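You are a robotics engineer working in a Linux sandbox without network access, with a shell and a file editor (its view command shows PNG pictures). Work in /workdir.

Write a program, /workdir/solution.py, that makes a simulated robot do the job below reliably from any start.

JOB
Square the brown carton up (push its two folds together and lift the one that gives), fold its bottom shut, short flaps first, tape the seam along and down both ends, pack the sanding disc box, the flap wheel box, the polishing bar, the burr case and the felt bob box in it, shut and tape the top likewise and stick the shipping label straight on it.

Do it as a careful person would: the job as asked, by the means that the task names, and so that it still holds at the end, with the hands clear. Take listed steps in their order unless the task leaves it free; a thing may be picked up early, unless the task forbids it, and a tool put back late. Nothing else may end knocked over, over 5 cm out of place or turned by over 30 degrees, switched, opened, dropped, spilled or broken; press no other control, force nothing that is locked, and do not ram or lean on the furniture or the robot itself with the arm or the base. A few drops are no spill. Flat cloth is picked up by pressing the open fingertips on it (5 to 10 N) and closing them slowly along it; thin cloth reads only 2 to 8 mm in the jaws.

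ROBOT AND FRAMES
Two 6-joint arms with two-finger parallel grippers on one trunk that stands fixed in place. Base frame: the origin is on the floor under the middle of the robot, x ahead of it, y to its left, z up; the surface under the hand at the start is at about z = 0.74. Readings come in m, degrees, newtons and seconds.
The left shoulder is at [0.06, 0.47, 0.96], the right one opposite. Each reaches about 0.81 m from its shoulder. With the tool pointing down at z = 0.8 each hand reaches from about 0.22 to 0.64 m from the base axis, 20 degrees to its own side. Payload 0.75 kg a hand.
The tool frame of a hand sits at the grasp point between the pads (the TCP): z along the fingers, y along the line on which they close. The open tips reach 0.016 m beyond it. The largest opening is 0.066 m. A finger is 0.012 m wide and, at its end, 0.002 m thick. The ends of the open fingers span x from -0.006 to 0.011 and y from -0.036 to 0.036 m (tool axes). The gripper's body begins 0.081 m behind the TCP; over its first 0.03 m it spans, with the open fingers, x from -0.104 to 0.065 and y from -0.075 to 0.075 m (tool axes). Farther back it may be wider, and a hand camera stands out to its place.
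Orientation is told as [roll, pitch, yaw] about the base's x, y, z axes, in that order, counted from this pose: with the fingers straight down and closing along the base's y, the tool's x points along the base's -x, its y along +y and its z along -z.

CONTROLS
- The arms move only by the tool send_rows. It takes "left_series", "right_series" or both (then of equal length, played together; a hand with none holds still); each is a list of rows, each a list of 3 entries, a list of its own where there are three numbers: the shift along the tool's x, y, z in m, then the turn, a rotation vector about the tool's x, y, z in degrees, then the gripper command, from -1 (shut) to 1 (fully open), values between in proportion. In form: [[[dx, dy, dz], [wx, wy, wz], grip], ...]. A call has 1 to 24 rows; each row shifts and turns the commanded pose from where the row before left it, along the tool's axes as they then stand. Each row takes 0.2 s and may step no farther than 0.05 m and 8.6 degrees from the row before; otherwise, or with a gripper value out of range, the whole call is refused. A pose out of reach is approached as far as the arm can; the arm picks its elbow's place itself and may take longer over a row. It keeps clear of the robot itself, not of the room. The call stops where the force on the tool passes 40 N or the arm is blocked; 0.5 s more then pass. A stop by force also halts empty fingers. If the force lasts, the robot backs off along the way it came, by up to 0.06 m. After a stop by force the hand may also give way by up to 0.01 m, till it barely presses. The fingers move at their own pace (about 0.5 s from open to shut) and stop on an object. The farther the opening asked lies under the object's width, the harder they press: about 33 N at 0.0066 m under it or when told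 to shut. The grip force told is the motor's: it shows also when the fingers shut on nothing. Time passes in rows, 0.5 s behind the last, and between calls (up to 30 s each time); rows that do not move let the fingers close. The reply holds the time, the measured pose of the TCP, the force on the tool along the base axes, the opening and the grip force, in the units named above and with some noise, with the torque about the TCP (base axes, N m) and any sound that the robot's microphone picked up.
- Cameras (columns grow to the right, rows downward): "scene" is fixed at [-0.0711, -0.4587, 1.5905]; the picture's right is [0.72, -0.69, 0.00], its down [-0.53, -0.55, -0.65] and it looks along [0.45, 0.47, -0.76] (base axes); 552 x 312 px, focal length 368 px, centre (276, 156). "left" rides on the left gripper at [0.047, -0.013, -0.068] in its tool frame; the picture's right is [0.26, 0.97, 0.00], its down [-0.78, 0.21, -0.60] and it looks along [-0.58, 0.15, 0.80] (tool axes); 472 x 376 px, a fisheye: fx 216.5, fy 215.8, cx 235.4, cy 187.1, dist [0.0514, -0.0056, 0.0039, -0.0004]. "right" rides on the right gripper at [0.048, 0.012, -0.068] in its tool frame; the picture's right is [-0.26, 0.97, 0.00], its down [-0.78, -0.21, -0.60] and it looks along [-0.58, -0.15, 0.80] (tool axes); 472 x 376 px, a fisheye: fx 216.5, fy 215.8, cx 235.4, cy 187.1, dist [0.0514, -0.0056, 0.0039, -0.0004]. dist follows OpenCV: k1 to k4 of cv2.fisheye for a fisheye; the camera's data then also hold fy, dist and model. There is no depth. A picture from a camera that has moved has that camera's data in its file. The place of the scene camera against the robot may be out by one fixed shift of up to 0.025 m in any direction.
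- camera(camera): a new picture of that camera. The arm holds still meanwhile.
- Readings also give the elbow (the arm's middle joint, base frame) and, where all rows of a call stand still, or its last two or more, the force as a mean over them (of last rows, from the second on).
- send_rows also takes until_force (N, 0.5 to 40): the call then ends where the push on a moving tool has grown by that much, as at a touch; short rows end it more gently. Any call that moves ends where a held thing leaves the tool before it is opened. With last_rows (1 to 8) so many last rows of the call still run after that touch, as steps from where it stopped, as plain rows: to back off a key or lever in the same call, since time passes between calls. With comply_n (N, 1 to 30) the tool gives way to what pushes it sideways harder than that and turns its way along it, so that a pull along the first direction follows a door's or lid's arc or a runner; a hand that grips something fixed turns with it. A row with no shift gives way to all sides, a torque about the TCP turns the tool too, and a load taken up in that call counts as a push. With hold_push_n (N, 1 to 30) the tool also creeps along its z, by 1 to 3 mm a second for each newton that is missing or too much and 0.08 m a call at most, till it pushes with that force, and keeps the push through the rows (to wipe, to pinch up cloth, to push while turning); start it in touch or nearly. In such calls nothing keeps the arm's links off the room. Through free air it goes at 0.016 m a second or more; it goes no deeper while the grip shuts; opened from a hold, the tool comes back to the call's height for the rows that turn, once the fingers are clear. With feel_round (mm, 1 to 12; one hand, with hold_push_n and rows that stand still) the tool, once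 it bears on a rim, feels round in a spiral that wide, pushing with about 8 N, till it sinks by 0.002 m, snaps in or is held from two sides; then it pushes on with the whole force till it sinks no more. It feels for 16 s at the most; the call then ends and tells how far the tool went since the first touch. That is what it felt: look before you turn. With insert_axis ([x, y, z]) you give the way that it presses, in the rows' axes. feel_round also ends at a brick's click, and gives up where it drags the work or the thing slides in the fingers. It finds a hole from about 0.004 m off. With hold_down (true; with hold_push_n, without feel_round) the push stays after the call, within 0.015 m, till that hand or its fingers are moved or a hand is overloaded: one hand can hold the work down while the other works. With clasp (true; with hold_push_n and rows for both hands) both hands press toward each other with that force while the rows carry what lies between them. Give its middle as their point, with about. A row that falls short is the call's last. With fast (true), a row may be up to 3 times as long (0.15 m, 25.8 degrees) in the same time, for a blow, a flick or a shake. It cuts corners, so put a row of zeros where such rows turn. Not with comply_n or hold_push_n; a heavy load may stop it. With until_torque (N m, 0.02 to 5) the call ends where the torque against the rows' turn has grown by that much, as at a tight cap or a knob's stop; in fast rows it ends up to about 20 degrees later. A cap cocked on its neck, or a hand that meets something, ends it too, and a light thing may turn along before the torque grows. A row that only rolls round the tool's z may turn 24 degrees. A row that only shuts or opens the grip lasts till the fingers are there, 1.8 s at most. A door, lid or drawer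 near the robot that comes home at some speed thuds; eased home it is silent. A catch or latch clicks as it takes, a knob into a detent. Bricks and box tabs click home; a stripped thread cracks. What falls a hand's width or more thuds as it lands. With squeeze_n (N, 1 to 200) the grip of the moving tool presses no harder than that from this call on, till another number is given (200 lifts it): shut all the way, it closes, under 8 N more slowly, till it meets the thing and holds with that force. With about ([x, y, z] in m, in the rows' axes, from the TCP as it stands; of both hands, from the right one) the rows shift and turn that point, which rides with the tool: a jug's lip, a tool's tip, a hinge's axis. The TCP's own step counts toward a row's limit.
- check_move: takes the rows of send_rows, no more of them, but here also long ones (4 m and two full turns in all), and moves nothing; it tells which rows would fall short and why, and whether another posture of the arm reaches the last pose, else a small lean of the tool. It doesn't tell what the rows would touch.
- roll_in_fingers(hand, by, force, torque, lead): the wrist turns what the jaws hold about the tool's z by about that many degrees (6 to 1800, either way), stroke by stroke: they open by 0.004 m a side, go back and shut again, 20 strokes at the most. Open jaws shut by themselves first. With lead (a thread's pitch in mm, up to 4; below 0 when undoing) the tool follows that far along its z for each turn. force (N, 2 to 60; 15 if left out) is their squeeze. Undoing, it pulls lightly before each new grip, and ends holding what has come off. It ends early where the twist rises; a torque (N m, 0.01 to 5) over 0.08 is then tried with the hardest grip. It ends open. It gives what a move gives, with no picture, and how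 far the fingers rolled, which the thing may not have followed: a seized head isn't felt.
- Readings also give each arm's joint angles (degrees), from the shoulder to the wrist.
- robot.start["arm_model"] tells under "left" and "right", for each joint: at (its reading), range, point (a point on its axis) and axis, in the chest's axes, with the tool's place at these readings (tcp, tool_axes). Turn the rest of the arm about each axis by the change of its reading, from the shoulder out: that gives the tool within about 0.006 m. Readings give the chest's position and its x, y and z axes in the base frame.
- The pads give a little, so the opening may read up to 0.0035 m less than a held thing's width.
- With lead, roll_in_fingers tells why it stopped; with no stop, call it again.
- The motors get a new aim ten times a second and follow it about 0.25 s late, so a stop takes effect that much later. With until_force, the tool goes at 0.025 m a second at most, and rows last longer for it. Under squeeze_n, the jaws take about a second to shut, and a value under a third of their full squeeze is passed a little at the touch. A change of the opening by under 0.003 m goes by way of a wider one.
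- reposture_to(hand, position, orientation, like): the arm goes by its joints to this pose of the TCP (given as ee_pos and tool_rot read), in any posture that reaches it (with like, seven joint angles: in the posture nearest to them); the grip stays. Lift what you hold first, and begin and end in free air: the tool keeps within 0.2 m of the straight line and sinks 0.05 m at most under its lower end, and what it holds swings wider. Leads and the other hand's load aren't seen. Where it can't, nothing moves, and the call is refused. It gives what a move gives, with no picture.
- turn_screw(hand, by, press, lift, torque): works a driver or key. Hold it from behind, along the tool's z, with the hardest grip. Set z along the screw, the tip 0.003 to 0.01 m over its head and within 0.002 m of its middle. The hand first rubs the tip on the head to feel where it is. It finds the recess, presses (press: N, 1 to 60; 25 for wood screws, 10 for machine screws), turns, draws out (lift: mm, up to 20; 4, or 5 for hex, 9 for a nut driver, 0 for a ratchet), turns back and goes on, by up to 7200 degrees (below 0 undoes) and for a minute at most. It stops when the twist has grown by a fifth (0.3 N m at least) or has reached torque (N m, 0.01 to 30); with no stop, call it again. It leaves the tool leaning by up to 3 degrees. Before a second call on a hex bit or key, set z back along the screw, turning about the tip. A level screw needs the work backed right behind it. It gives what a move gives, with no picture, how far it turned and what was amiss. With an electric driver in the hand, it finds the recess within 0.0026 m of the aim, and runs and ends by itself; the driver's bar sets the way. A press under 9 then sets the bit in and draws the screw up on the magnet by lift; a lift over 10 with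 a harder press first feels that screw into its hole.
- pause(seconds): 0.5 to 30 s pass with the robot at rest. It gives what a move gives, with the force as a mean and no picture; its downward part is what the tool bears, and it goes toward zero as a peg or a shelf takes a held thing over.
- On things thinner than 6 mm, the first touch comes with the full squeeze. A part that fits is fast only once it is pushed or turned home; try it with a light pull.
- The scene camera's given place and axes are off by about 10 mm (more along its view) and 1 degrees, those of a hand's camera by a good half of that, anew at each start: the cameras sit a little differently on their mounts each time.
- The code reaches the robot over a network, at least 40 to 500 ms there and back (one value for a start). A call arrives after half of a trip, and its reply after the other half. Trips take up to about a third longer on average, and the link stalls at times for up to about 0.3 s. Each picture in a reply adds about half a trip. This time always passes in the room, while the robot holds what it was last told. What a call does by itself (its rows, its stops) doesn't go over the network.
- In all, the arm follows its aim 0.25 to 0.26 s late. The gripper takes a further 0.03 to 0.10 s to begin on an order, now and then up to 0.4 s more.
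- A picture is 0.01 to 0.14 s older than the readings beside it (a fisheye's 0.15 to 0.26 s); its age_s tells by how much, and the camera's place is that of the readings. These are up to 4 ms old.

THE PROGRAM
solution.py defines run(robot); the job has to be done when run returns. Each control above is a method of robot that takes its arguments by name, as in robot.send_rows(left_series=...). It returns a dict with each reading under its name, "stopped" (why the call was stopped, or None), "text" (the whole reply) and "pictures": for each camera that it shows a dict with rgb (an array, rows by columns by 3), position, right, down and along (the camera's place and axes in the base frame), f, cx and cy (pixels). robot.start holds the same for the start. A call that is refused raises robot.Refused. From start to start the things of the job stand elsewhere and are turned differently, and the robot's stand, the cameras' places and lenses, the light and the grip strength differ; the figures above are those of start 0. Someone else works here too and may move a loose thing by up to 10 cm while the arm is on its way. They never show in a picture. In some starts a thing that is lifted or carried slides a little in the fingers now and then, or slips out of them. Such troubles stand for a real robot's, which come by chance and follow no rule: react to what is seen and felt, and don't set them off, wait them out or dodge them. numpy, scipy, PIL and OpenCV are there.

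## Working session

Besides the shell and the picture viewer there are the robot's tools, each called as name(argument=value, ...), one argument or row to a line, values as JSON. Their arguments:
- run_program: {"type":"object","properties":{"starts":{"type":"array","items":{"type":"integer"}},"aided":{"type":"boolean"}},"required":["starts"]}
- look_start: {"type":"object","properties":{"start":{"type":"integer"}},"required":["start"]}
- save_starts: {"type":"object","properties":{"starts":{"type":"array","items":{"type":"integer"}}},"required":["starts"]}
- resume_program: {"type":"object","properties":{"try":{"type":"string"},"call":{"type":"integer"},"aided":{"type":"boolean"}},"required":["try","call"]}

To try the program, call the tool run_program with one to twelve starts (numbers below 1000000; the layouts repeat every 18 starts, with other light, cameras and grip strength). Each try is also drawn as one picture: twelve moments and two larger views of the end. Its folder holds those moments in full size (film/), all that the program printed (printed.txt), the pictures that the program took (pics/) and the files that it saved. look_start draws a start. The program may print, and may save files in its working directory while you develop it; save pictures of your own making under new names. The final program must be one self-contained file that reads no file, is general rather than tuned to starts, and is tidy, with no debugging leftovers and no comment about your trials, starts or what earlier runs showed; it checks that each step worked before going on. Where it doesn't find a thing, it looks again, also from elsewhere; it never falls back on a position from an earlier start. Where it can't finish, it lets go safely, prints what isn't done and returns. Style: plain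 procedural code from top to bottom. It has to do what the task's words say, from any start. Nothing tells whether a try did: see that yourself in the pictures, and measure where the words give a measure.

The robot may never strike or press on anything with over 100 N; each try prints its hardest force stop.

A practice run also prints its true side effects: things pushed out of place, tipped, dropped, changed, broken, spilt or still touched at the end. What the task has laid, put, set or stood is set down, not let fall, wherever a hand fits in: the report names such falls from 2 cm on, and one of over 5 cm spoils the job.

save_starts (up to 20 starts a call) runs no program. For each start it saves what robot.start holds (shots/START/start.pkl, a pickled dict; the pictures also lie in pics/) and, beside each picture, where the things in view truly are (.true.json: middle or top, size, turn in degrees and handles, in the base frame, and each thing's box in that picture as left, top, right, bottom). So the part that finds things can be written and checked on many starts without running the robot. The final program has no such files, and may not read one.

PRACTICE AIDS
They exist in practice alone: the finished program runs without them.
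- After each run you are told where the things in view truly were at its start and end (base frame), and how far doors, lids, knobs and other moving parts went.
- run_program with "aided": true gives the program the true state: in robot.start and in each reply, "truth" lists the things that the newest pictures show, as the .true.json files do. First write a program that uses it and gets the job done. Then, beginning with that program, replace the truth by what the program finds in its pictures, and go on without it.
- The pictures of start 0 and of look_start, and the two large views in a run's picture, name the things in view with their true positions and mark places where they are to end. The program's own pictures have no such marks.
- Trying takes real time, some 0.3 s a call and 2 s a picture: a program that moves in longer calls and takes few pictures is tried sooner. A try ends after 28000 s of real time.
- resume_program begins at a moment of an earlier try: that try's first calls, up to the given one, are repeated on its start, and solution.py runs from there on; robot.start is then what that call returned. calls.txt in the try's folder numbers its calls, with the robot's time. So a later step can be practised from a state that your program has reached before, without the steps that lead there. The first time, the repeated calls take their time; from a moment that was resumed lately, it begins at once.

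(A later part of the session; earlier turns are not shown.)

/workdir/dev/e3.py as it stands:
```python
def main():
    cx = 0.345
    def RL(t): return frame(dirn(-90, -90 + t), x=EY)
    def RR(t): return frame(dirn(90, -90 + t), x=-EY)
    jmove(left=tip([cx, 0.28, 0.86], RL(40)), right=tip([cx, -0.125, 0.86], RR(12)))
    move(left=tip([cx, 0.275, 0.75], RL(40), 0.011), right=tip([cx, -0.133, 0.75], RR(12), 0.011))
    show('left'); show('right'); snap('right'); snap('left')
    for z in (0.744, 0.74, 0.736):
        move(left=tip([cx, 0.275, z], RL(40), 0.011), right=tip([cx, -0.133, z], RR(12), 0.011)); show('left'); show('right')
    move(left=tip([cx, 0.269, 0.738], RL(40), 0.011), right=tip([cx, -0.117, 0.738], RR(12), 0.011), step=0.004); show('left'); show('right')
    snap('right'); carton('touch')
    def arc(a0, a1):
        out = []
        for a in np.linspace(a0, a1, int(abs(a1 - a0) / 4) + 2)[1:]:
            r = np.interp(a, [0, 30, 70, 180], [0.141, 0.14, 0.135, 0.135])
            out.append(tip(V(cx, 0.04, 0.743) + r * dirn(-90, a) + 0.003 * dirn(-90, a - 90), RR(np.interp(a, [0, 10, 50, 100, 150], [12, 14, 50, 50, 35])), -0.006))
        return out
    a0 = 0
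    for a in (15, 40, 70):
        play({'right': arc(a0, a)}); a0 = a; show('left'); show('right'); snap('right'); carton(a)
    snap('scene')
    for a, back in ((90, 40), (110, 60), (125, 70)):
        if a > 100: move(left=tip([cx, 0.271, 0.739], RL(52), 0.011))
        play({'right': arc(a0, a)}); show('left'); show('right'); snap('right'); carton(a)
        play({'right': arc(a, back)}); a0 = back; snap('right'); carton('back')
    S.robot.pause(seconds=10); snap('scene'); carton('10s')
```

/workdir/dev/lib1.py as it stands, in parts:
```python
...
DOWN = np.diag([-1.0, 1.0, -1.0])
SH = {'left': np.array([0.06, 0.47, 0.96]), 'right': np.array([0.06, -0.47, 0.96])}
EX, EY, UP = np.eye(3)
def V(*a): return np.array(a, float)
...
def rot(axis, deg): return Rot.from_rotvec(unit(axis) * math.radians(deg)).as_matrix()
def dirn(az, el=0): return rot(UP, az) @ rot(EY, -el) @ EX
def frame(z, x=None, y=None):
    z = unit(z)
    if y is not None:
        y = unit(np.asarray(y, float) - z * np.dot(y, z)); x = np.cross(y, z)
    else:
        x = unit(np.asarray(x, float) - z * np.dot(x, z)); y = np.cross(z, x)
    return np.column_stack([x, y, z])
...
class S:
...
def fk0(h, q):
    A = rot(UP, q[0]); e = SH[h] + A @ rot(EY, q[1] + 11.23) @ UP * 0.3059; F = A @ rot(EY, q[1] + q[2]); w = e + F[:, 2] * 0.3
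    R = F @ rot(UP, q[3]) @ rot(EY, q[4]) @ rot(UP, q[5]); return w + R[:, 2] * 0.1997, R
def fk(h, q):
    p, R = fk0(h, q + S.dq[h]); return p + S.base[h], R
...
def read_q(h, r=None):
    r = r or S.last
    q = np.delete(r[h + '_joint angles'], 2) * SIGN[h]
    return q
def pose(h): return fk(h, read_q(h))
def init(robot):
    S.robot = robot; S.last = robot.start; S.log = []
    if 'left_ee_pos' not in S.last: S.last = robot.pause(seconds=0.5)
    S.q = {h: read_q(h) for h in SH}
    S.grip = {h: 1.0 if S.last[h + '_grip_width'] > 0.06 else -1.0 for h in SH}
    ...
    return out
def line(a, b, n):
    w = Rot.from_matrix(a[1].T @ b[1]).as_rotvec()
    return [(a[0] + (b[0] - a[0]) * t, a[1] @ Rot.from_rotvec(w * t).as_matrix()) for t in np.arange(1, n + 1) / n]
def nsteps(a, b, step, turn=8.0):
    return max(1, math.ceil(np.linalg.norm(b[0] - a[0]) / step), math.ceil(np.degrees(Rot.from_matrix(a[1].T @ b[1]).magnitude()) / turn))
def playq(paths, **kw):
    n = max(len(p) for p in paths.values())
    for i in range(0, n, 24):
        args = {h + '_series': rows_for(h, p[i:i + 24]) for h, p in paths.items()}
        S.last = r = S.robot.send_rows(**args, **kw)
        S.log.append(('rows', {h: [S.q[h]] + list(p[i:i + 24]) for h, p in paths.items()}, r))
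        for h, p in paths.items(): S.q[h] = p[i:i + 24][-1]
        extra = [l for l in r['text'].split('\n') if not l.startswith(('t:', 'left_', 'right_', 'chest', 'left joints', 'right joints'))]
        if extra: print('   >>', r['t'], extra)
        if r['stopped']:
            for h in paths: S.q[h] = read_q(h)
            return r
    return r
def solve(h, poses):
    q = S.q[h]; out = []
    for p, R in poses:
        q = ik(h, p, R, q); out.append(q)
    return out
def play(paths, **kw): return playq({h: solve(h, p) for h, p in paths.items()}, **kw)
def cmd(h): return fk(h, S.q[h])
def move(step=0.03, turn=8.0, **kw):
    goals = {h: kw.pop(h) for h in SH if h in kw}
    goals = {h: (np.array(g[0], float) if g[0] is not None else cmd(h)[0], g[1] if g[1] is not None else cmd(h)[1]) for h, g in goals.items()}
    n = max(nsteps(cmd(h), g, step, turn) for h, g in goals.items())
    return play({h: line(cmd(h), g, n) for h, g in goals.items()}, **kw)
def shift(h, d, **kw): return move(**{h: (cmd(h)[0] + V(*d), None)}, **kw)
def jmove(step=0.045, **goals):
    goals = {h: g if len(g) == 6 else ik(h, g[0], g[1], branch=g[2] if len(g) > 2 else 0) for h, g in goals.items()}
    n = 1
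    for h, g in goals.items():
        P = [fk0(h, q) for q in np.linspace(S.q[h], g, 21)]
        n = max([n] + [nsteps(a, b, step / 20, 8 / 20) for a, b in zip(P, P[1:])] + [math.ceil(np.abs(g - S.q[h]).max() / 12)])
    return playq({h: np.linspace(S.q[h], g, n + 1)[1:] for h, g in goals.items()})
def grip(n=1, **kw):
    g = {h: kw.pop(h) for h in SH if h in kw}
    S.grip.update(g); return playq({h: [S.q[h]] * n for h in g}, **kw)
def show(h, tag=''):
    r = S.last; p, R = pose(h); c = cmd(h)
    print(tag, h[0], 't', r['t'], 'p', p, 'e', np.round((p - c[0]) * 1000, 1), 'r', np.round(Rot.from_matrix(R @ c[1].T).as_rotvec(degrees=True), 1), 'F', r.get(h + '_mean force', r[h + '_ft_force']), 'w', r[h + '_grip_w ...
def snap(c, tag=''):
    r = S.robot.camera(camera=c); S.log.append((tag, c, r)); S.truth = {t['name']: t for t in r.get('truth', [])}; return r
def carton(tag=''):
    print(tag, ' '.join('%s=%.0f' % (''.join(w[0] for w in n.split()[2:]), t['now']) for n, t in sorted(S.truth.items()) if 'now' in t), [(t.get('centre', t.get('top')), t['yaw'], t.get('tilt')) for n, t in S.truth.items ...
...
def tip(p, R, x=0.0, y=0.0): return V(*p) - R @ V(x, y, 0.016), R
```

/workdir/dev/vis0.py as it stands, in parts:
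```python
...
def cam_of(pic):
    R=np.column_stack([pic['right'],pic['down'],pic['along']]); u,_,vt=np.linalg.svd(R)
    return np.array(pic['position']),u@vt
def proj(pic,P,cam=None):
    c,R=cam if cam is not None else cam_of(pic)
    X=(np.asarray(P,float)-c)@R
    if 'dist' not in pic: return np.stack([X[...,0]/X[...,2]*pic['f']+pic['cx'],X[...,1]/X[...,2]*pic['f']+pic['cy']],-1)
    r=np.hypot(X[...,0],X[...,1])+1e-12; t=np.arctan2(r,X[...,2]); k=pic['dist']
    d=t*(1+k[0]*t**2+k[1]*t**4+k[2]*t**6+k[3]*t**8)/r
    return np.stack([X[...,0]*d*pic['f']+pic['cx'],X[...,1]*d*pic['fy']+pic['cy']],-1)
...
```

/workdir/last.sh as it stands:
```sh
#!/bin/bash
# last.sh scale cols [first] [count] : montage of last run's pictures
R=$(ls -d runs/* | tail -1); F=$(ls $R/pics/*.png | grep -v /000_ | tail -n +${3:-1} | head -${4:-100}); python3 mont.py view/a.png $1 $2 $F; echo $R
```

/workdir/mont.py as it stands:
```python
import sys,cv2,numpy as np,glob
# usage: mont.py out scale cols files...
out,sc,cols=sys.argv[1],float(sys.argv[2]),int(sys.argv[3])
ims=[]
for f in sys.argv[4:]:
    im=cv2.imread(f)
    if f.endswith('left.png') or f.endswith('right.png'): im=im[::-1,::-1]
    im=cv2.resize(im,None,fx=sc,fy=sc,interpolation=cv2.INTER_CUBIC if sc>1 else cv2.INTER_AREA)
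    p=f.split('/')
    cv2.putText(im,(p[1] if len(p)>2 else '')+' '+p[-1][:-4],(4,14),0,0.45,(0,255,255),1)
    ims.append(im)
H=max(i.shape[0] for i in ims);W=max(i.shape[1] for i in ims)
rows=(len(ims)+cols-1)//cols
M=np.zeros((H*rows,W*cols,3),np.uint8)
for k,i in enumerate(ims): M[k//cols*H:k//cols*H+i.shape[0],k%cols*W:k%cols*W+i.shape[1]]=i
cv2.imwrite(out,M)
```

```bash
cd /workdir/dev; python3 - <<'E'
s=open('lib1.py').read()
i=s.index("def init("); j=s.index("def line(")
s=s[:i]+'''LAG = {'left': V(0.2, 0.85, 0.45, 0.1, 0.1, 0.1), 'right': V(0.2, 1.2, 0.55, 0.1, 0.1, 0.1)}
def init(robot):
    S.robot = robot; S.last = robot.start; S.log = []; S.truth = {}
    if 'left_ee_pos' not in S.last: S.last = robot.pause(seconds=0.5)
    S.q = {h: read_q(h) for h in SH}; S.u = dict(S.q); S.dir = {h: np.zeros(6) for h in SH}
    S.grip = {h: 1.0 if S.last[h + '_grip_width'] > 0.06 else -1.0 for h in SH}
    if 'RESUME' in globals():
        for k, v in RESUME.items(): setattr(S, k, {h: np.array(a) for h, a in v.items()})
def rows_for(h, us):
    p, R = fk0(h, S.u[h]); out = []
    for q in us:
        n, N = fk0(h, q)
        out.append([(R.T @ (n - p)).tolist(), Rot.from_matrix(R.T @ N).as_rotvec(degrees=True).tolist(), float(S.grip[h])])
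        p, R = n, N
    return out
'''+s[j:]
i=s.index("def playq("); j=s.index("def solve(")
s=s[:i]+'''def playq(paths, **kw):
    us = {h: [S.u[h]] for h in paths}
    for k in range(max(len(p) for p in paths.values())):
        aim = {}
        for h, p in paths.items():
            S.dir[h] = np.clip(S.dir[h] + (p[k] - S.q[h]) / 0.15, -1, 1); S.q[h] = p[k]
            aim[h] = p[k] + LAG[h] * S.dir[h]
        n = max(nsteps(fk0(h, us[h][-1]), fk0(h, aim[h]), 0.049, 8.4) for h in paths)
        for h in paths: us[h] += list(np.linspace(us[h][-1], aim[h], n + 1)[1:])
    for i in range(1, len(next(iter(us.values()))), 24):
        args = {h + '_series': rows_for(h, p[i:i + 24]) for h, p in us.items()}
        S.last = r = S.robot.send_rows(**args, **kw)
        for h, p in us.items(): S.u[h] = p[i:i + 24][-1]
        S.log.append(('rows', {h: list(p[i - 1:i + 24]) for h, p in us.items()}, dict(r, state={k: {h: np.array(a).tolist() for h, a in getattr(S, k).items()} for k in ('q', 'u', 'dir', 'grip')})))
        extra = [l for l in r['text'].split('\\n') if not l.startswith(('t:', 'left_', 'right_', 'chest', 'left joints', 'right joints'))]
        if extra: print('   >>', r['t'], extra)
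        if r['stopped']:
            for h in paths: S.q[h] = S.u[h] = read_q(h); S.dir[h] = np.zeros(6)
            return r
    return r
_out = open('out.txt', 'w')
_print = print
def print(*a): _print(*a, file=_out, flush=True)
'''+s[j:]
open('lib1.py','w').write(s)
s=open('e3.py').read()
s=s.replace("show('left'); show('right'); snap('right'); snap('left')","show('left'); show('right')").replace("(0.744, 0.74, 0.736)","(0.744, 0.74, 0.736,0.732,0.728,0.724,0.74)")
s=s.replace("left=tip([cx, 0.269, 0.738], RL(40), 0.011), right=tip([cx, -0.117, 0.738]","left=tip([cx, 0.269, 0.74], RL(40), 0.011), right=tip([cx, -0.114, 0.741]")
s=s.replace("[0.141, 0.14, 0.135, 0.135]","[0.136, 0.132, 0.13, 0.13]").replace("[0, 10, 50, 100, 150], [12, 14, 50, 50, 35]","[0, 5, 30, 100, 150], [12, 18, 50, 50, 35]")
open('e3.py','w').write(s)
E
cd ..; cat dev/lib1.py dev/e3.py > solution.py
```

```text
(no output)
```

run_program(
  starts=[13],
  aided=true,
)

```text
start 13: the program ran to its end; ended at 59 s after 34 calls; force stops 7, the hardest at 50 N; side effects: to label is still touched; picture: runs/006_start13/film.png
truly, at the start (base frame, m): brown carton middle [0.345, 0.15, 0.742], turned -90.0 degrees; sanding disc box middle [0.244, 0.519, 0.759], turned 133.0 degrees; brown carton inside top [0.303, 0.15, 0.818], turned -90.0 degrees; flap wheel box middle [0.354, 0.532, 0.758], turned -36.0 degrees; polishing bar middle [0.556, 0.234, 0.753], turned 130.0 degrees; burr case middle [0.271, -0.387, 0.751], turned 114.0 degrees; felt bob box middle [0.384, -0.366, 0.757], turned -19.0 degrees; shipping label middle [0.473, 0.395, 0.815], turned -90.0 degrees; brown carton back wall middle [0.345, 0.0, 0.751], turned to 178.0 degrees (shut 90.0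, open 0.0); brown carton back top flap middle [0.431, 0.0, 0.751], turned to 0.0 degrees (shut 90.0, open 0.0); brown carton back bottom flap middle [0.259, 0.0, 0.751], turned to 0.0 degrees (shut 90.0, open 0.0); brown carton front top flap middle [0.431, 0.15, 0.742], turned to 0.0 degrees (shut 90.0, open 0.0); brown carton left wall middle [0.345, 0.185, 0.748], turned to 2.0 degrees (shut 90.0, open 0.0); brown carton front bottom flap middle [0.259, 0.15, 0.742], turned to 0.0 degrees (shut 90.0, open 0.0); brown carton left top flap middle [0.428, 0.185, 0.748], turned to 0.0 degrees (shut 90.0, open 0.0); red tape gun middle [0.363, -0.215, 0.769], turned 0.0 degrees
truly, at the end (base frame, m): brown carton middle [0.372, 0.194, 0.742], turned -88.0 degrees; sanding disc box middle [0.244, 0.519, 0.759], turned 133.0 degrees; brown carton inside top [0.33, 0.192, 0.819], turned -88.0 degrees; flap wheel box middle [0.354, 0.532, 0.758], turned -36.0 degrees; polishing bar middle [0.556, 0.234, 0.753], turned 130.0 degrees; burr case middle [0.271, -0.387, 0.751], turned 114.0 degrees; felt bob box middle [0.384, -0.366, 0.757], turned -19.0 degrees; shipping label middle [0.473, 0.395, 0.814], turned -90.0 degrees; brown carton left wall middle [0.371, 0.229, 0.748], turned to 2.0 degrees (shut 90.0, open 0.0); brown carton left bottom flap middle [0.289, 0.226, 0.748], turned to 0.1 degrees (shut 90.0, open 0.0); brown carton left top flap middle [0.453, 0.232, 0.748], turned to 0.1 degrees (shut 90.0, open 0.0); brown carton right wall middle [0.38, 0.009, 0.744], turned to 2.0 degrees (shut 90.0, open 0.0); brown carton back wall middle [0.378, 0.044, 0.751], turned to 178.0 degrees (shut 90.0, open 0.0); brown carton back bottom flap middle [0.292, 0.041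, 0.751], turned to 0.3 degrees (shut 90.0, open 0.0); brown carton front bottom flap middle [0.286, 0.19, 0.742], turned to -0.0 degrees (shut 90.0, open 0.0); brown carton front top flap middle [0.459, 0.197, 0.742], turned to -0.0 degrees (shut 90.0, open 0.0)
truly, parts that move: brown carton back wall turns from 90 (shut) to 0 (open) degrees: 178 at the start, 178 to 178 on the way, 178 at the end; brown carton back top flap turns from 90 (shut) to 0 (open) degrees: 0 at the start, 0 to 0.3 on the way, 0.3 at the end; brown carton back bottom flap turns from 90 (shut) to 0 (open) degrees: 0 at the start, 0 to 0.3 on the way, 0.3 at the end; brown carton front top flap turns from 90 (shut) to 0 (open) degrees: 0 at the start, 0 to 0 on the way, -0 at the end; brown carton left wall turns from 90 (shut) to 0 (open) degrees: 2 at the start, 2 to 2 on the way, 2 at the end; brown carton front bottom flap turns from 90 (shut) to 0 (open) degrees: 0 at the start, 0 to 0 on the way, -0 at the end; brown carton left top flap turns from 90 (shut) to 0 (open) degrees: 0 at the start, 0 to 0.1 on the way, 0.1 at the end; brown carton left bottom flap turns from 90 (shut) to 0 (open) degrees: 0 at the start, 0 to 0.1 on the way, 0.1 at the end
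```

```bash
cd /workdir; ./last.sh 0.7 4; cat $(ls -d runs/* | tail -1)/out.txt
```

```text
runs/006_start13
 l t 5.9 p [0.342  0.2758 0.77  ] e [-3.  -1.   0.7] r [ 0.1  0.6 -0.1] F [-4.1, 0.7, 2.3] w 0.066 0.1 q [-14  26 135 -78  38 153]
 r t 5.9 p [ 0.3436 -0.1277  0.7682] e [-1.4 -2.1  0.3] r [-0.2  0.1 -0. ] F [1.1, 0.4, 1.4] w 0.066 0.1 q [ 48  32 104  10  37 -51]
 l t 7.2 p [0.3432 0.2751 0.7628] e [-1.8 -1.7 -0.6] r [0.  0.5 0.1] F [-4.0, 1.0, 3.1] w 0.066 0.0 q [-14  27 135 -79  38 155]
 r t 7.2 p [ 0.3417 -0.1266  0.7606] e [-3.3 -1.  -1.3] r [-0.2  0.2  0.4] F [-0.4, -0.7, 4.3] w 0.066 0.0 q [ 48  33 104  11  36 -52]
 l t 8.2 p [0.3442 0.2751 0.76  ] e [-0.8 -1.8  0.7] r [0.  0.2 0.1] F [-5.0, 4.4, 9.4] w 0.0655 0.1 q [-14  28 135 -80  38 156]
 r t 8.2 p [ 0.3416 -0.1258  0.7589] e [-3.4 -0.2  0.9] r [-0.   0.2  0.8] F [-2.4, -0.6, 7.4] w 0.0659 0.0 q [ 48  34 104  11  36 -52]
 l t 9.2 p [0.3446 0.2752 0.7602] e [-0.4 -1.7  4.9] r [-0.3  0.1  0.2] F [-9.8, 12.1, 24.2] w 0.066 0.2 q [-13  28 135 -81  38 156]
 r t 9.2 p [ 0.3416 -0.1235  0.7572] e [-3.4  2.1  3.3] r [ 0.3 -0.1  1.1] F [-2.1, 0.9, 8.2] w 0.0659 0.2 q [ 48  34 104  12  36 -53]
   >> 10.4 ['stops so far: 1, the hardest at 42 N', 'stopped in row 1 (left hand): the force on the tool passed its limit at 42 N (the readings are from after the stop); the commanded pose is now the measured one']
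 l t 10.4 p [0.3445 0.2755 0.7603] e [0. 0. 0.] r [0. 0. 0.] F [-0.5, -0.5, 3.8] w 0.0657 0.0 q [-13  28 135 -81  38 157]
 r t 10.4 p [ 0.3417 -0.1228  0.7554] e [0. 0. 0.] r [0. 0. 0.] F [-2.1, -1.9, 6.0] w 0.0656 0.1 q [ 48  34 104  11  35 -53]
   >> 11.7 ['stops so far: 2, the hardest at 46 N', 'stopped in row 1 (left hand): the force on the tool passed its limit at 46 N (the readings are from after the stop); the commanded pose is now the measured one']
 l t 11.7 p [0.3455 0.2764 0.7603] e [0. 0. 0.] r [0. 0. 0.] F [-1.5, 0.8, 6.9] w 0.0652 0.2 q [-13  28 134 -81  39 157]
 r t 11.7 p [ 0.3426 -0.1217  0.7551] e [0. 0. 0.] r [0. 0. 0.] F [-3.4, -1.6, 5.7] w 0.0655 0.1 q [ 48  34 104  12  35 -52]
   >> 13.0 ['stops so far: 3, the hardest at 46 N', 'stopped in row 1 (left hand): the force on the tool passed its limit at 45 N (the readings are from after the stop); the commanded pose is now the measured one']
 l t 13.0 p [0.3463 0.2763 0.7602] e [0. 0. 0.] r [0. 0. 0.] F [-3.1, 3.3, 7.9] w 0.0657 0.1 q [-12  29 134 -82  39 158]
 r t 13.0 p [ 0.3439 -0.1217  0.7549] e [0. 0. 0.] r [0. 0. 0.] F [-0.6, -0.8, 2.5] w 0.066 0.1 q [ 48  34 104  12  35 -52]
   >> 14.0 ['stops so far: 3, the hardest at 46 N']
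 l t 14.0 p [0.3455 0.2761 0.7603] e [ 0.5 -0.8  1. ] r [-0.3 -0.1  0.3] F [2.2, -0.3, -1.7] w 0.066 0.1 q [-13  28 135 -81  38 157]
 r t 14.0 p [ 0.3463 -0.1248  0.7571] e [ 1.3  0.8 -0.8] r [ 0.2 -0.4  0.2] F [3.5, 3.1, -4.3] w 0.066 0.1 q [ 48  34 104  11  36 -52]
   >> 15.8 ['stops so far: 3, the hardest at 46 N']
 l t 15.8 p [0.3458 0.2749 0.7602] e [0.8 4.1 0.9] r [ 0.1 -0.1  0.1] F [-5.7, 15.2, 14.2] w 0.066 0.1 q [-14  28 134 -80  38 156]
 r t 15.8 p [ 0.3462 -0.1099  0.7567] e [ 1.2 -3.3 -2.3] r [-0.1 -0.2  0. ] F [-3.5, -8.9, 4.1] w 0.066 0.1 q [ 49  36 100  10  37 -49]
touch bbf=0 btf=0 bw=178 lbf=0 ltf=0 lw=2 rw=2 [([0.345, 0.156, 0.742], -90.0, 0), ([0.303, 0.156, 0.819], -90.0, None)]
   >> 17.9 ['stops so far: 3, the hardest at 46 N']
 l t 17.9 p [0.3466 0.2735 0.7607] e [1.6 2.7 1.4] r [ 0.1 -0.4 -0.1] F [-4.7, 12.9, 9.2] w 0.066 0.0 q [-14  28 134 -81  37 156]
 r t 17.9 p [ 0.3463 -0.1131  0.7767] e [ 1.3 -9.5 -8.8] r [-1.1  0.3  0.4] F [4.1, -4.5, -3.3] w 0.066 0.1 q [ 43  31 111  48  29 -89]
15 bbf=0 bw=178 lbf=0 ltf=0 lw=2 rbf=-0 rw=2 [([0.345, 0.155, 0.749], -90.0, 4), ([0.303, 0.16, 0.826], -90.0, None)]
   >> 20.9 ['stops so far: 4, the hardest at 46 N', 'stopped in row 7 (right hand): the force on the tool passed its limit at 40 N (the readings are from after the stop); the commanded pose is now the measured one']
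 l t 20.9 p [0.3504 0.2792 0.7606] e [5.4 8.3 1.2] r [ 0.4 -0.3  1.3] F [-0.6, 2.4, 6.7] w 0.066 0.0 q [-13  28 134 -80  37 156]
 r t 20.9 p [ 0.3601 -0.1049  0.8179] e [0. 0. 0.] r [0. 0. 0.] F [0.5, -1.8, 0.5] w 0.066 0.0 q [  37   28  116   82   36 -125]
40 bw=178 fbf=0 lbf=0 ltf=0 lw=2 rbf=-0 rw=2 [([0.352, 0.161, 0.762], -88.0, 10), ([0.31, 0.174, 0.837], -88.0, None)]
   >> 23.2 ['stops so far: 5, the hardest at 46 N', 'stopped in row 6 (right hand): the force on the tool passed its limit at 40 N (the readings are from after the stop); the commanded pose is now the measured one']
 l t 23.2 p [0.3553 0.29   0.7609] e [10.3 19.2  1.6] r [ 1.2 -0.2  2.6] F [-0.3, 2.3, 6.1] w 0.066 0.0 q [-11  27 134 -79  37 154]
 r t 23.2 p [ 0.3731 -0.0902  0.8423] e [0. 0. 0.] r [0. 0. 0.] F [1.4, 1.2, 0.3] w 0.066 0.0 q [  38   26  113   79   35 -118]
70 bw=178 fbf=0 lbf=0 ltf=0 lw=2 rbf=-0 rtf=-0 rw=2 [([0.36, 0.174, 0.769], -87.0, 14), ([0.317, 0.191, 0.843], -87.0, None)]
   >> 25.4 ['stops so far: 6, the hardest at 50 N', 'stopped in row 3 (right hand): the force on the tool passed its limit at 50 N (the readings are from after the stop); the commanded pose is now the measured one']
 l t 25.4 p [0.3631 0.3027 0.7612] e [18.1 31.9  1.9] r [ 1.9 -0.4  5.1] F [0.7, 3.7, 3.7] w 0.0659 0.1 q [ -9  27 134 -78  36 154]
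 r t 25.4 p [ 0.3927 -0.0751  0.8546] e [0. 0. 0.] r [0. 0. 0.] F [1.6, -0.1, 0.5] w 0.0659 0.0 q [  39   27  107   72   33 -108]
90 bw=178 fbf=0 lbf=0 ltf=0 lw=2 rbf=-0 rtf=-0 rw=2 [([0.372, 0.188, 0.772], -85.0, 16), ([0.328, 0.205, 0.846], -85.0, None)]
   >> 27.4 ['stops so far: 7, the hardest at 50 N', 'stopped in row 4 (right hand): the force on the tool passed its limit at 40 N (the readings are from after the stop); the commanded pose is now the measured one']
back bw=178 fbf=0 lbf=0 ltf=0 lw=2 rbf=-0 rtf=-0 rw=2 [([0.381, 0.202, 0.777], -83.0, 19), ([0.336, 0.221, 0.849], -83.0, None)]
   >> 29.1 ['stops so far: 7, the hardest at 50 N']
   >> 33.7 ['stops so far: 7, the hardest at 50 N']
 l t 33.7 p [0.3657 0.318  0.7597] e [20.7 41.2  2.2] r [2.1 0.3 7.1] F [1.1, -2.5, 6.0] w 0.0657 0.2 q [  0  33 135 -85  48 167]
 r t 33.7 p [0.344  0.0639 0.8686] e [-1.  -2.  -4.1] r [-0.3  0.2 -0.3] F [-3.1, -4.4, 1.0] w 0.066 0.1 q [ 55  37  84  52  32 -75]
110 bbf=0 btf=0 bw=178 fbf=-0 ftf=-0 lbf=0 ltf=0 lw=2 [([0.372, 0.194, 0.742], -88.0, 0), ([0.33, 0.192, 0.819], -88.0, None)]
   >> 37.5 ['stops so far: 7, the hardest at 50 N']
back bbf=0 bw=178 fbf=-0 lbf=0 ltf=0 lw=2 rbf=-0 rw=2 [([0.372, 0.194, 0.742], -88.0, 0), ([0.33, 0.192, 0.819], -88.0, None)]
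   >> 38.9 ['stops so far: 7, the hardest at 50 N']
   >> 43.2 ['stops so far: 7, the hardest at 50 N']
 l t 43.2 p [0.3659 0.3183 0.76  ] e [20.9 41.5  2.5] r [2.  0.3 7.2] F [1.3, -1.1, 7.5] w 0.0657 0.1 q [  0  33 135 -85  48 168]
 r t 43.2 p [0.3447 0.0943 0.8542] e [-0.3 -2.6 -4.7] r [-0.5  0.   0. ] F [-3.8, -6.0, 1.7] w 0.066 0.0 q [ 57  44  72  37  35 -58]
125 bbf=0 btf=0 bw=178 fbf=-0 ftf=-0 lbf=0 ltf=0 lw=2 [([0.372, 0.194, 0.742], -88.0, 0), ([0.33, 0.192, 0.819], -88.0, None)]
   >> 47.2 ['stops so far: 7, the hardest at 50 N']
back bbf=0 bw=178 fbf=-0 ftf=-0 lbf=0 ltf=0 lw=2 rw=2 [([0.372, 0.194, 0.742], -88.0, 0), ([0.33, 0.192, 0.819], -88.0, None)]
10s bbf=0 bw=178 fbf=-0 ftf=-0 lbf=0 ltf=0 lw=2 rw=2 [([0.372, 0.194, 0.742], -88.0, 0), ([0.33, 0.192, 0.819], -88.0, None)]
```

View /workdir/view/a.png

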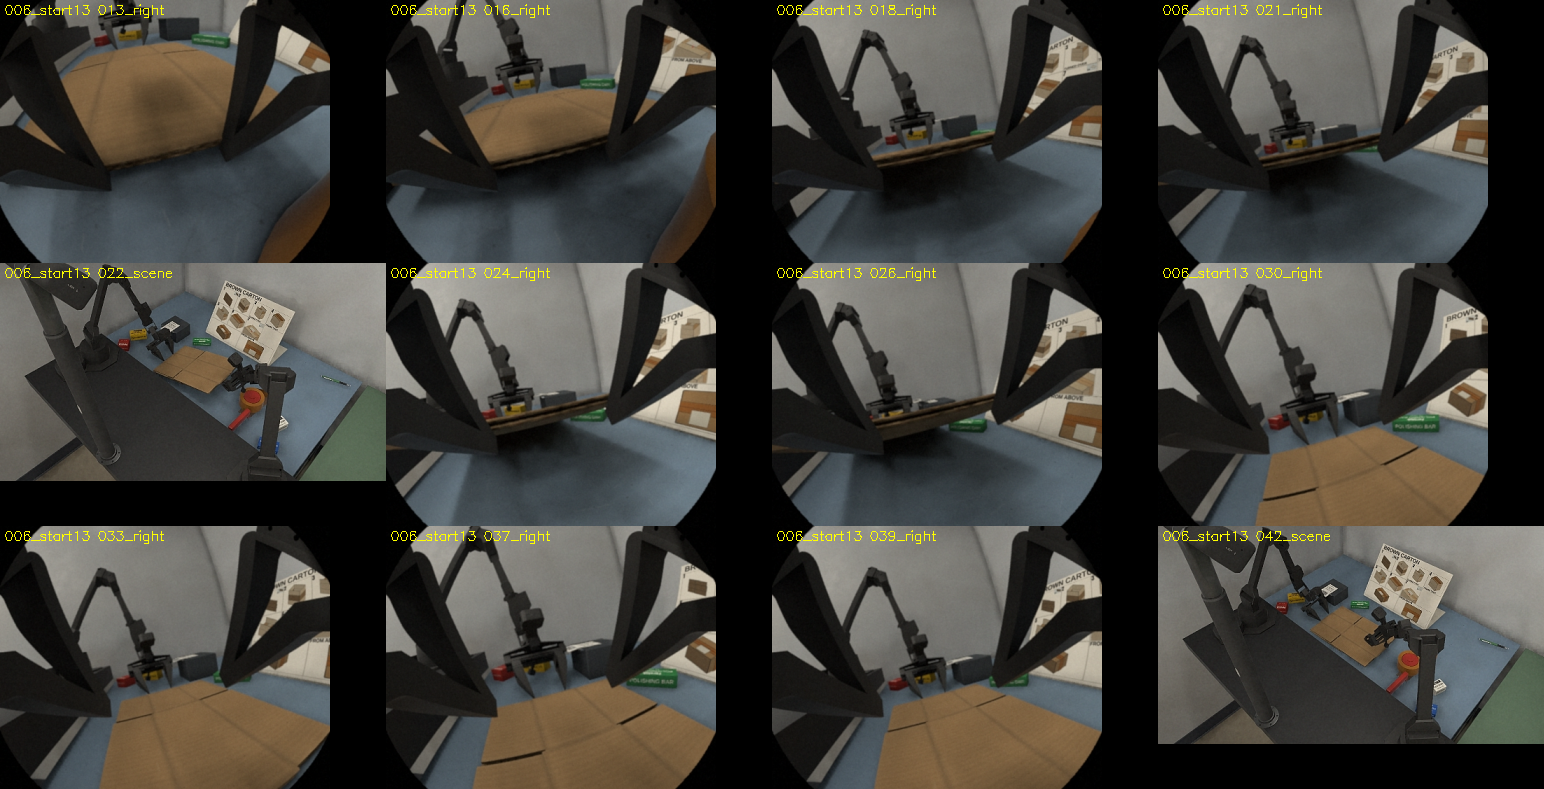

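```bash
cd /workdir; python3 - <<'E'
import pickle
L=pickle.load(open('runs/006_start13/log.pkl','rb'))
for tag,c,r in L[9:18]:
    print(tag,[ (t['centre'],t['tilt']) for t in r.get('truth',[]) if t['name']=='brown carton'],len(r.get('truth',[])))
E
sed -i "s/'left joints', 'right joints'))/'left joints', 'right joints', 'stops so far'))/; s/            for h in paths: S.q\[h\] = S.u\[h\]/            for h in SH: S.q[h] = S.u[h]/" dev/lib1.py
cat > dev/e4.py <<'E'
def main():
    cx = 0.345
    jmove(left=([cx, 0.16, 0.93], frame(dirn(-90, -35), x=EY)), right=([cx, -0.02, 0.9], DOWN)); grip(2, left=1, right=1); snap('left', 'hand')
    jmove(right=([cx, -0.02, 0.9], rot(UP, -90) @ DOWN)); grip(2, right=1); snap('left', 'hand')
    grip(3, right=-1); snap('left', 'hand'); snap('right', 'shut')
    def RL(t): return frame(dirn(-90, -90 + t), x=-EX)
    def RR(t): return frame(dirn(90, -90 + t), x=-EX)
    S.grip['left'] = -1
    jmove(left=tip([cx, 0.275, 0.84], RL(35)), right=tip([cx, -0.12, 0.84], RR(18)))
    move(left=tip([cx, 0.272, 0.75], RL(35)), right=tip([cx, -0.122, 0.75], RR(18)))
    move(left=tip([cx, 0.268, 0.741], RL(35)), right=tip([cx, -0.118, 0.743], RR(18)), step=0.003)
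    show('left'); show('right'); snap('left'); snap('right'); carton()
    for k in range(1, 9):
        r = move(left=tip([cx, 0.268 - 0.004 * k, 0.741], RL(35)), right=tip([cx, -0.118 + 0.006 * k, 0.743 + 0.0005 * k], RR(18)), step=0.003)
        show('left'); show('right')
        if k % 2 == 0 or r['stopped']:
            snap('right'); carton(k)
            if r['stopped'] or S.truth['brown carton back wall']['now'] < 175: break
    snap('left')
E
cat dev/lib1.py dev/e4.py > solution.py
```

```text
rows [([0.345, 0.156, 0.742], 0)] 16
 [([0.345, 0.156, 0.742], 0)] 16
rows [([0.345, 0.155, 0.749], 4)] 16
 [([0.345, 0.155, 0.749], 4)] 16
rows [([0.352, 0.161, 0.762], 10)] 16
 [([0.352, 0.161, 0.762], 10)] 16
rows [([0.36, 0.174, 0.769], 14)] 16
 [([0.36, 0.174, 0.769], 14)] 16
 [([0.36, 0.174, 0.769], 14)] 16
```

run_program(
  starts=[13],
  aided=true,
)

```text
start 13: the program ran to its end; ended at 27 s after 20 calls; force stops 1, the hardest at 43 N; side effects: to carton is still touched; to carton back is still touched; picture: runs/007_start13/film.png
truly, at the start (base frame, m): brown carton middle [0.345, 0.15, 0.742], turned -90.0 degrees; sanding disc box middle [0.244, 0.519, 0.759], turned 133.0 degrees; brown carton inside top [0.303, 0.15, 0.818], turned -90.0 degrees; flap wheel box middle [0.354, 0.532, 0.758], turned -36.0 degrees; polishing bar middle [0.556, 0.234, 0.753], turned 130.0 degrees; burr case middle [0.271, -0.387, 0.751], turned 114.0 degrees; felt bob box middle [0.384, -0.366, 0.757], turned -19.0 degrees; shipping label middle [0.473, 0.395, 0.815], turned -90.0 degrees; brown carton back wall middle [0.345, 0.0, 0.751], turned to 178.0 degrees (shut 90.0, open 0.0); brown carton back top flap middle [0.431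, 0.0, 0.751], turned to 0.0 degrees (shut 90.0, open 0.0); brown carton back bottom flap middle [0.259, 0.0, 0.751], turned to 0.0 degrees (shut 90.0, open 0.0); brown carton front top flap middle [0.431, 0.15, 0.742], turned to 0.0 degrees (shut 90.0, open 0.0); brown carton left wall middle [0.345, 0.185, 0.748], turned to 2.0 degrees (shut 90.0, open 0.0); brown carton front bottom flap middle [0.259, 0.15, 0.742], turned to 0.0 degrees (shut 90.0, open 0.0); brown carton left top flap middle [0.428, 0.185, 0.748], turned to 0.0 degrees (shut 90.0, open 0.0); red tape gun middle [0.363, -0.215, 0.769], turned 0.0 degrees
truly, at the end (base frame, m): brown carton middle [0.349, 0.156, 0.742], turned -91.0 degrees; sanding disc box middle [0.244, 0.519, 0.759], turned 133.0 degrees; brown carton inside top [0.307, 0.156, 0.818], turned -91.0 degrees; flap wheel box middle [0.354, 0.532, 0.758], turned -36.0 degrees; polishing bar middle [0.556, 0.234, 0.753], turned 130.0 degrees; burr case middle [0.271, -0.387, 0.751], turned 114.0 degrees; felt bob box middle [0.384, -0.366, 0.757], turned -19.0 degrees; shipping label middle [0.473, 0.395, 0.815], turned -90.0 degrees; brown carton right wall middle [0.346, -0.03, 0.744], turned to 2.0 degrees (shut 90.0, open 0.0); brown carton left wall middle [0.349, 0.191, 0.748], turned to 2.0 degrees (shut 90.0, open 0.0); red tape gun middle [0.363, -0.215, 0.769], turned 0.0 degrees; brown carton left bottom flap middle [0.267, 0.192, 0.748], turned to 0.0 degrees (shut 90.0, open 0.0); brown carton right bottom flap middle [0.264, -0.028, 0.744], turned to -0.0 degrees (shut 90.0, open 0.0); brown carton back wall middle [0.347, 0.006, 0.751], turned to 178.0 degrees (shut 90.0, open 0.0); brown carton left top flap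 middle [0.432, 0.189, 0.748], turned to 0.0 degrees (shut 90.0, open 0.0); brown carton back bottom flap middle [0.26, 0.007, 0.751], turned to 0.0 degrees (shut 90.0, open 0.0)
truly, parts that move: brown carton back wall turns from 90 (shut) to 0 (open) degrees: 178 at the start, 178 to 178 on the way, 178 at the end; brown carton back top flap turns from 90 (shut) to 0 (open) degrees: 0 at the start, 0 to 0 on the way, 0 at the end; brown carton back bottom flap turns from 90 (shut) to 0 (open) degrees: 0 at the start, 0 to 0 on the way, 0 at the end; brown carton front top flap turns from 90 (shut) to 0 (open) degrees: 0 at the start, 0 to 0 on the way, 0 at the end; brown carton left wall turns from 90 (shut) to 0 (open) degrees: 2 at the start, 2 to 2 on the way, 2 at the end; brown carton front bottom flap turns from 90 (shut) to 0 (open) degrees: 0 at the start, 0 to 0 on the way, 0 at the end; brown carton left top flap turns from 90 (shut) to 0 (open) degrees: 0 at the start, 0 to 0 on the way, 0 at the end; brown carton left bottom flap turns from 90 (shut) to 0 (open) degrees: 0 at the start, 0 to 0 on the way, 0 at the end
```

```bash
cd /workdir; ./last.sh 1.0 4; cat $(ls -d runs/* | tail -1)/out.txt
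```

```text
runs/007_start13
 l t 20.7 p [0.3442 0.2784 0.7557] e [-0.8  1.2  1.6] r [ 0.   0.1 -0.3] F [-9.2, 12.3, 18.0] w 0.0 17.8 q [-16  27 134 -75  33  60]
 r t 20.7 p [ 0.3449 -0.1205  0.7587] e [-0.1  2.4  0.5] r [0.3 0.2 0.1] F [-3.0, -3.4, 2.0] w 0.0 17.0 q [ 46  33 107  23  31  27]
 bbf=0 bw=178 lbf=0 ltf=0 lw=2 rbf=-0 rw=2 [([0.345, 0.15, 0.742], -90.0, 0), ([0.303, 0.15, 0.818], -90.0, None)]
 l t 22.9 p [0.3437 0.2779 0.7552] e [-1.3  4.7  1.1] r [ 0.   0.3 -0.1] F [-10.3, 17.7, 22.4] w 0.0 18.5 q [-16  27 134 -76  33  60]
 r t 22.9 p [ 0.3445 -0.1157  0.7584] e [-0.5  1.3 -0.4] r [ 0.4  0.1 -0. ] F [-2.8, -4.5, 2.6] w 0.0 17.1 q [ 47  34 106  22  31  28]
 l t 24.4 p [0.3446 0.2766 0.7556] e [-0.4  7.4  1.5] r [-0.1  0.3  0.3] F [-12.9, 24.4, 28.4] w 0.0 18.4 q [-16  27 134 -76  33  59]
 r t 24.4 p [ 0.3453 -0.1096  0.7588] e [ 0.3  1.4 -0.4] r [ 0.6  0.  -0.1] F [-3.2, -3.5, 2.4] w 0.0 17.4 q [ 47  34 105  22  31  28]
2 bbf=0 bw=178 lbf=0 ltf=0 lw=2 rbf=-0 rw=2 [([0.346, 0.156, 0.742], -90.0, 0), ([0.303, 0.157, 0.818], -90.0, None)]
   >> 26.2 ['stopped in row 3 (left hand): the force on the tool passed its limit at 43 N (the readings are from after the stop); the commanded pose is now the measured one']
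 l t 26.2 p [0.3467 0.2746 0.7579] e [0. 0. 0.] r [0. 0. 0.] F [1.4, -1.7, -0.2] w 0.0 0.0 q [-16  27 134 -76  33  59]
 r t 26.2 p [ 0.3459 -0.1105  0.7568] e [0. 0. 0.] r [0. 0. 0.] F [1.1, 0.8, 0.0] w 0.0 16.9 q [ 47  34 105  21  32  29]
3 bbf=0 bw=178 lbf=0 ltf=0 lw=2 rbf=-0 rw=2 [([0.349, 0.155, 0.742], -91.0, 0), ([0.307, 0.156, 0.819], -91.0, None)]
```

View /workdir/view/a.png

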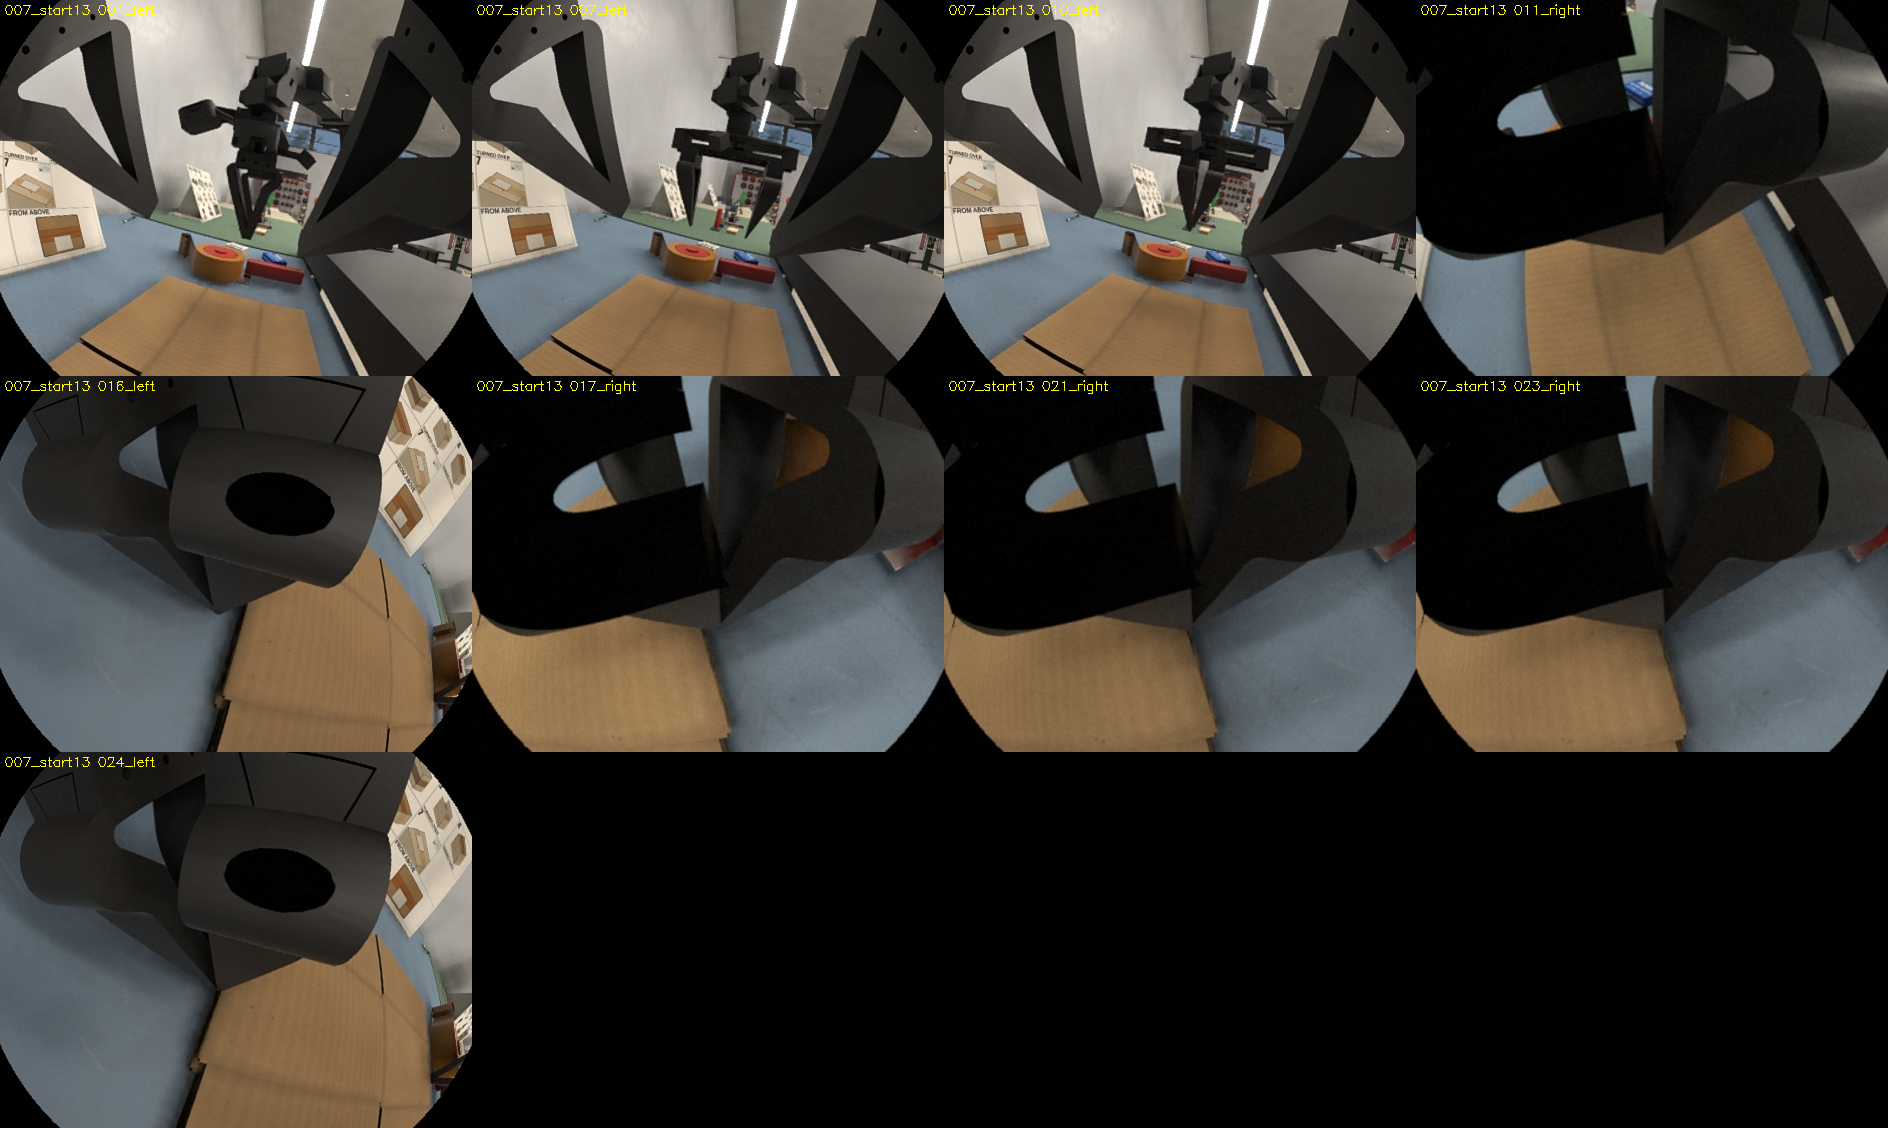

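```bash
cd /workdir/dev; cat > a6.py <<'E'
import io,contextlib
with contextlib.redirect_stdout(io.StringIO()):
    from a4 import *
L=pickle.load(open('/workdir/runs/007_start13/log.pkl','rb'))
ims=[];k=0
for tag,c,r in L:
    if tag=='rows': last=r
    if tag!='hand': continue
    pic=r['pictures']['left']
    c0,C=cam_of(pic); R=C@mount['left'][1].T
    q=np.delete(last['left_joint angles'],2)*V(-1,1,1,-1,1,-1); dq,mp,mr,b=CAL['left']; p,R=fk('left',q+dq)
    cam=p+b+R@(mount['left'][0]+mp),R@Rot.from_rotvec(mr,degrees=True).as_matrix()@mount['left'][1]
    p,R=fk('right',np.delete(last['right_joint angles'],2)+CAL['right'][0]); p=p+CAL['right'][3]
    A,Z=np.meshgrid(np.arange(-0.11,0.09,0.00035),np.arange(-0.24,0.03,0.00035))
    P=np.stack([A,A*0+(0.036 if k==0 else 0),Z],-1) if k==0 else np.stack([A*0,A,Z],-1)
    for P in ([P,np.stack([A,A*0,Z],-1)] if k==0 else [P] if k==1 else []):
        u=proj(pic,P@R.T+p,cam).astype(np.float32)
        im=cv2.remap(pic['rgb'][:,:,::-1],u[...,0],u[...,1],cv2.INTER_CUBIC); im=(255*(im/255.)**0.6).astype(np.uint8)
        for x in np.arange(-0.1,0.085,0.02):
            j=int(round((x+0.11)/0.00035)); im[::3,j]=(0,255,0); cv2.putText(im,'%d'%round(x*1000),(j+2,12),0,0.4,(0,255,255))
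        for z in np.arange(-0.22,0.025,0.02):
            j=int(round((z+0.24)/0.00035)); im[j,::3]=(0,255,0); cv2.putText(im,'%d'%round(z*1000),(2,j-2),0,0.4,(0,255,255))
        ims.append(im)
    k+=1
cv2.imwrite('/workdir/view/a.png',np.hstack(ims))
E
python3 a6.py
```

```text
(no output)
```

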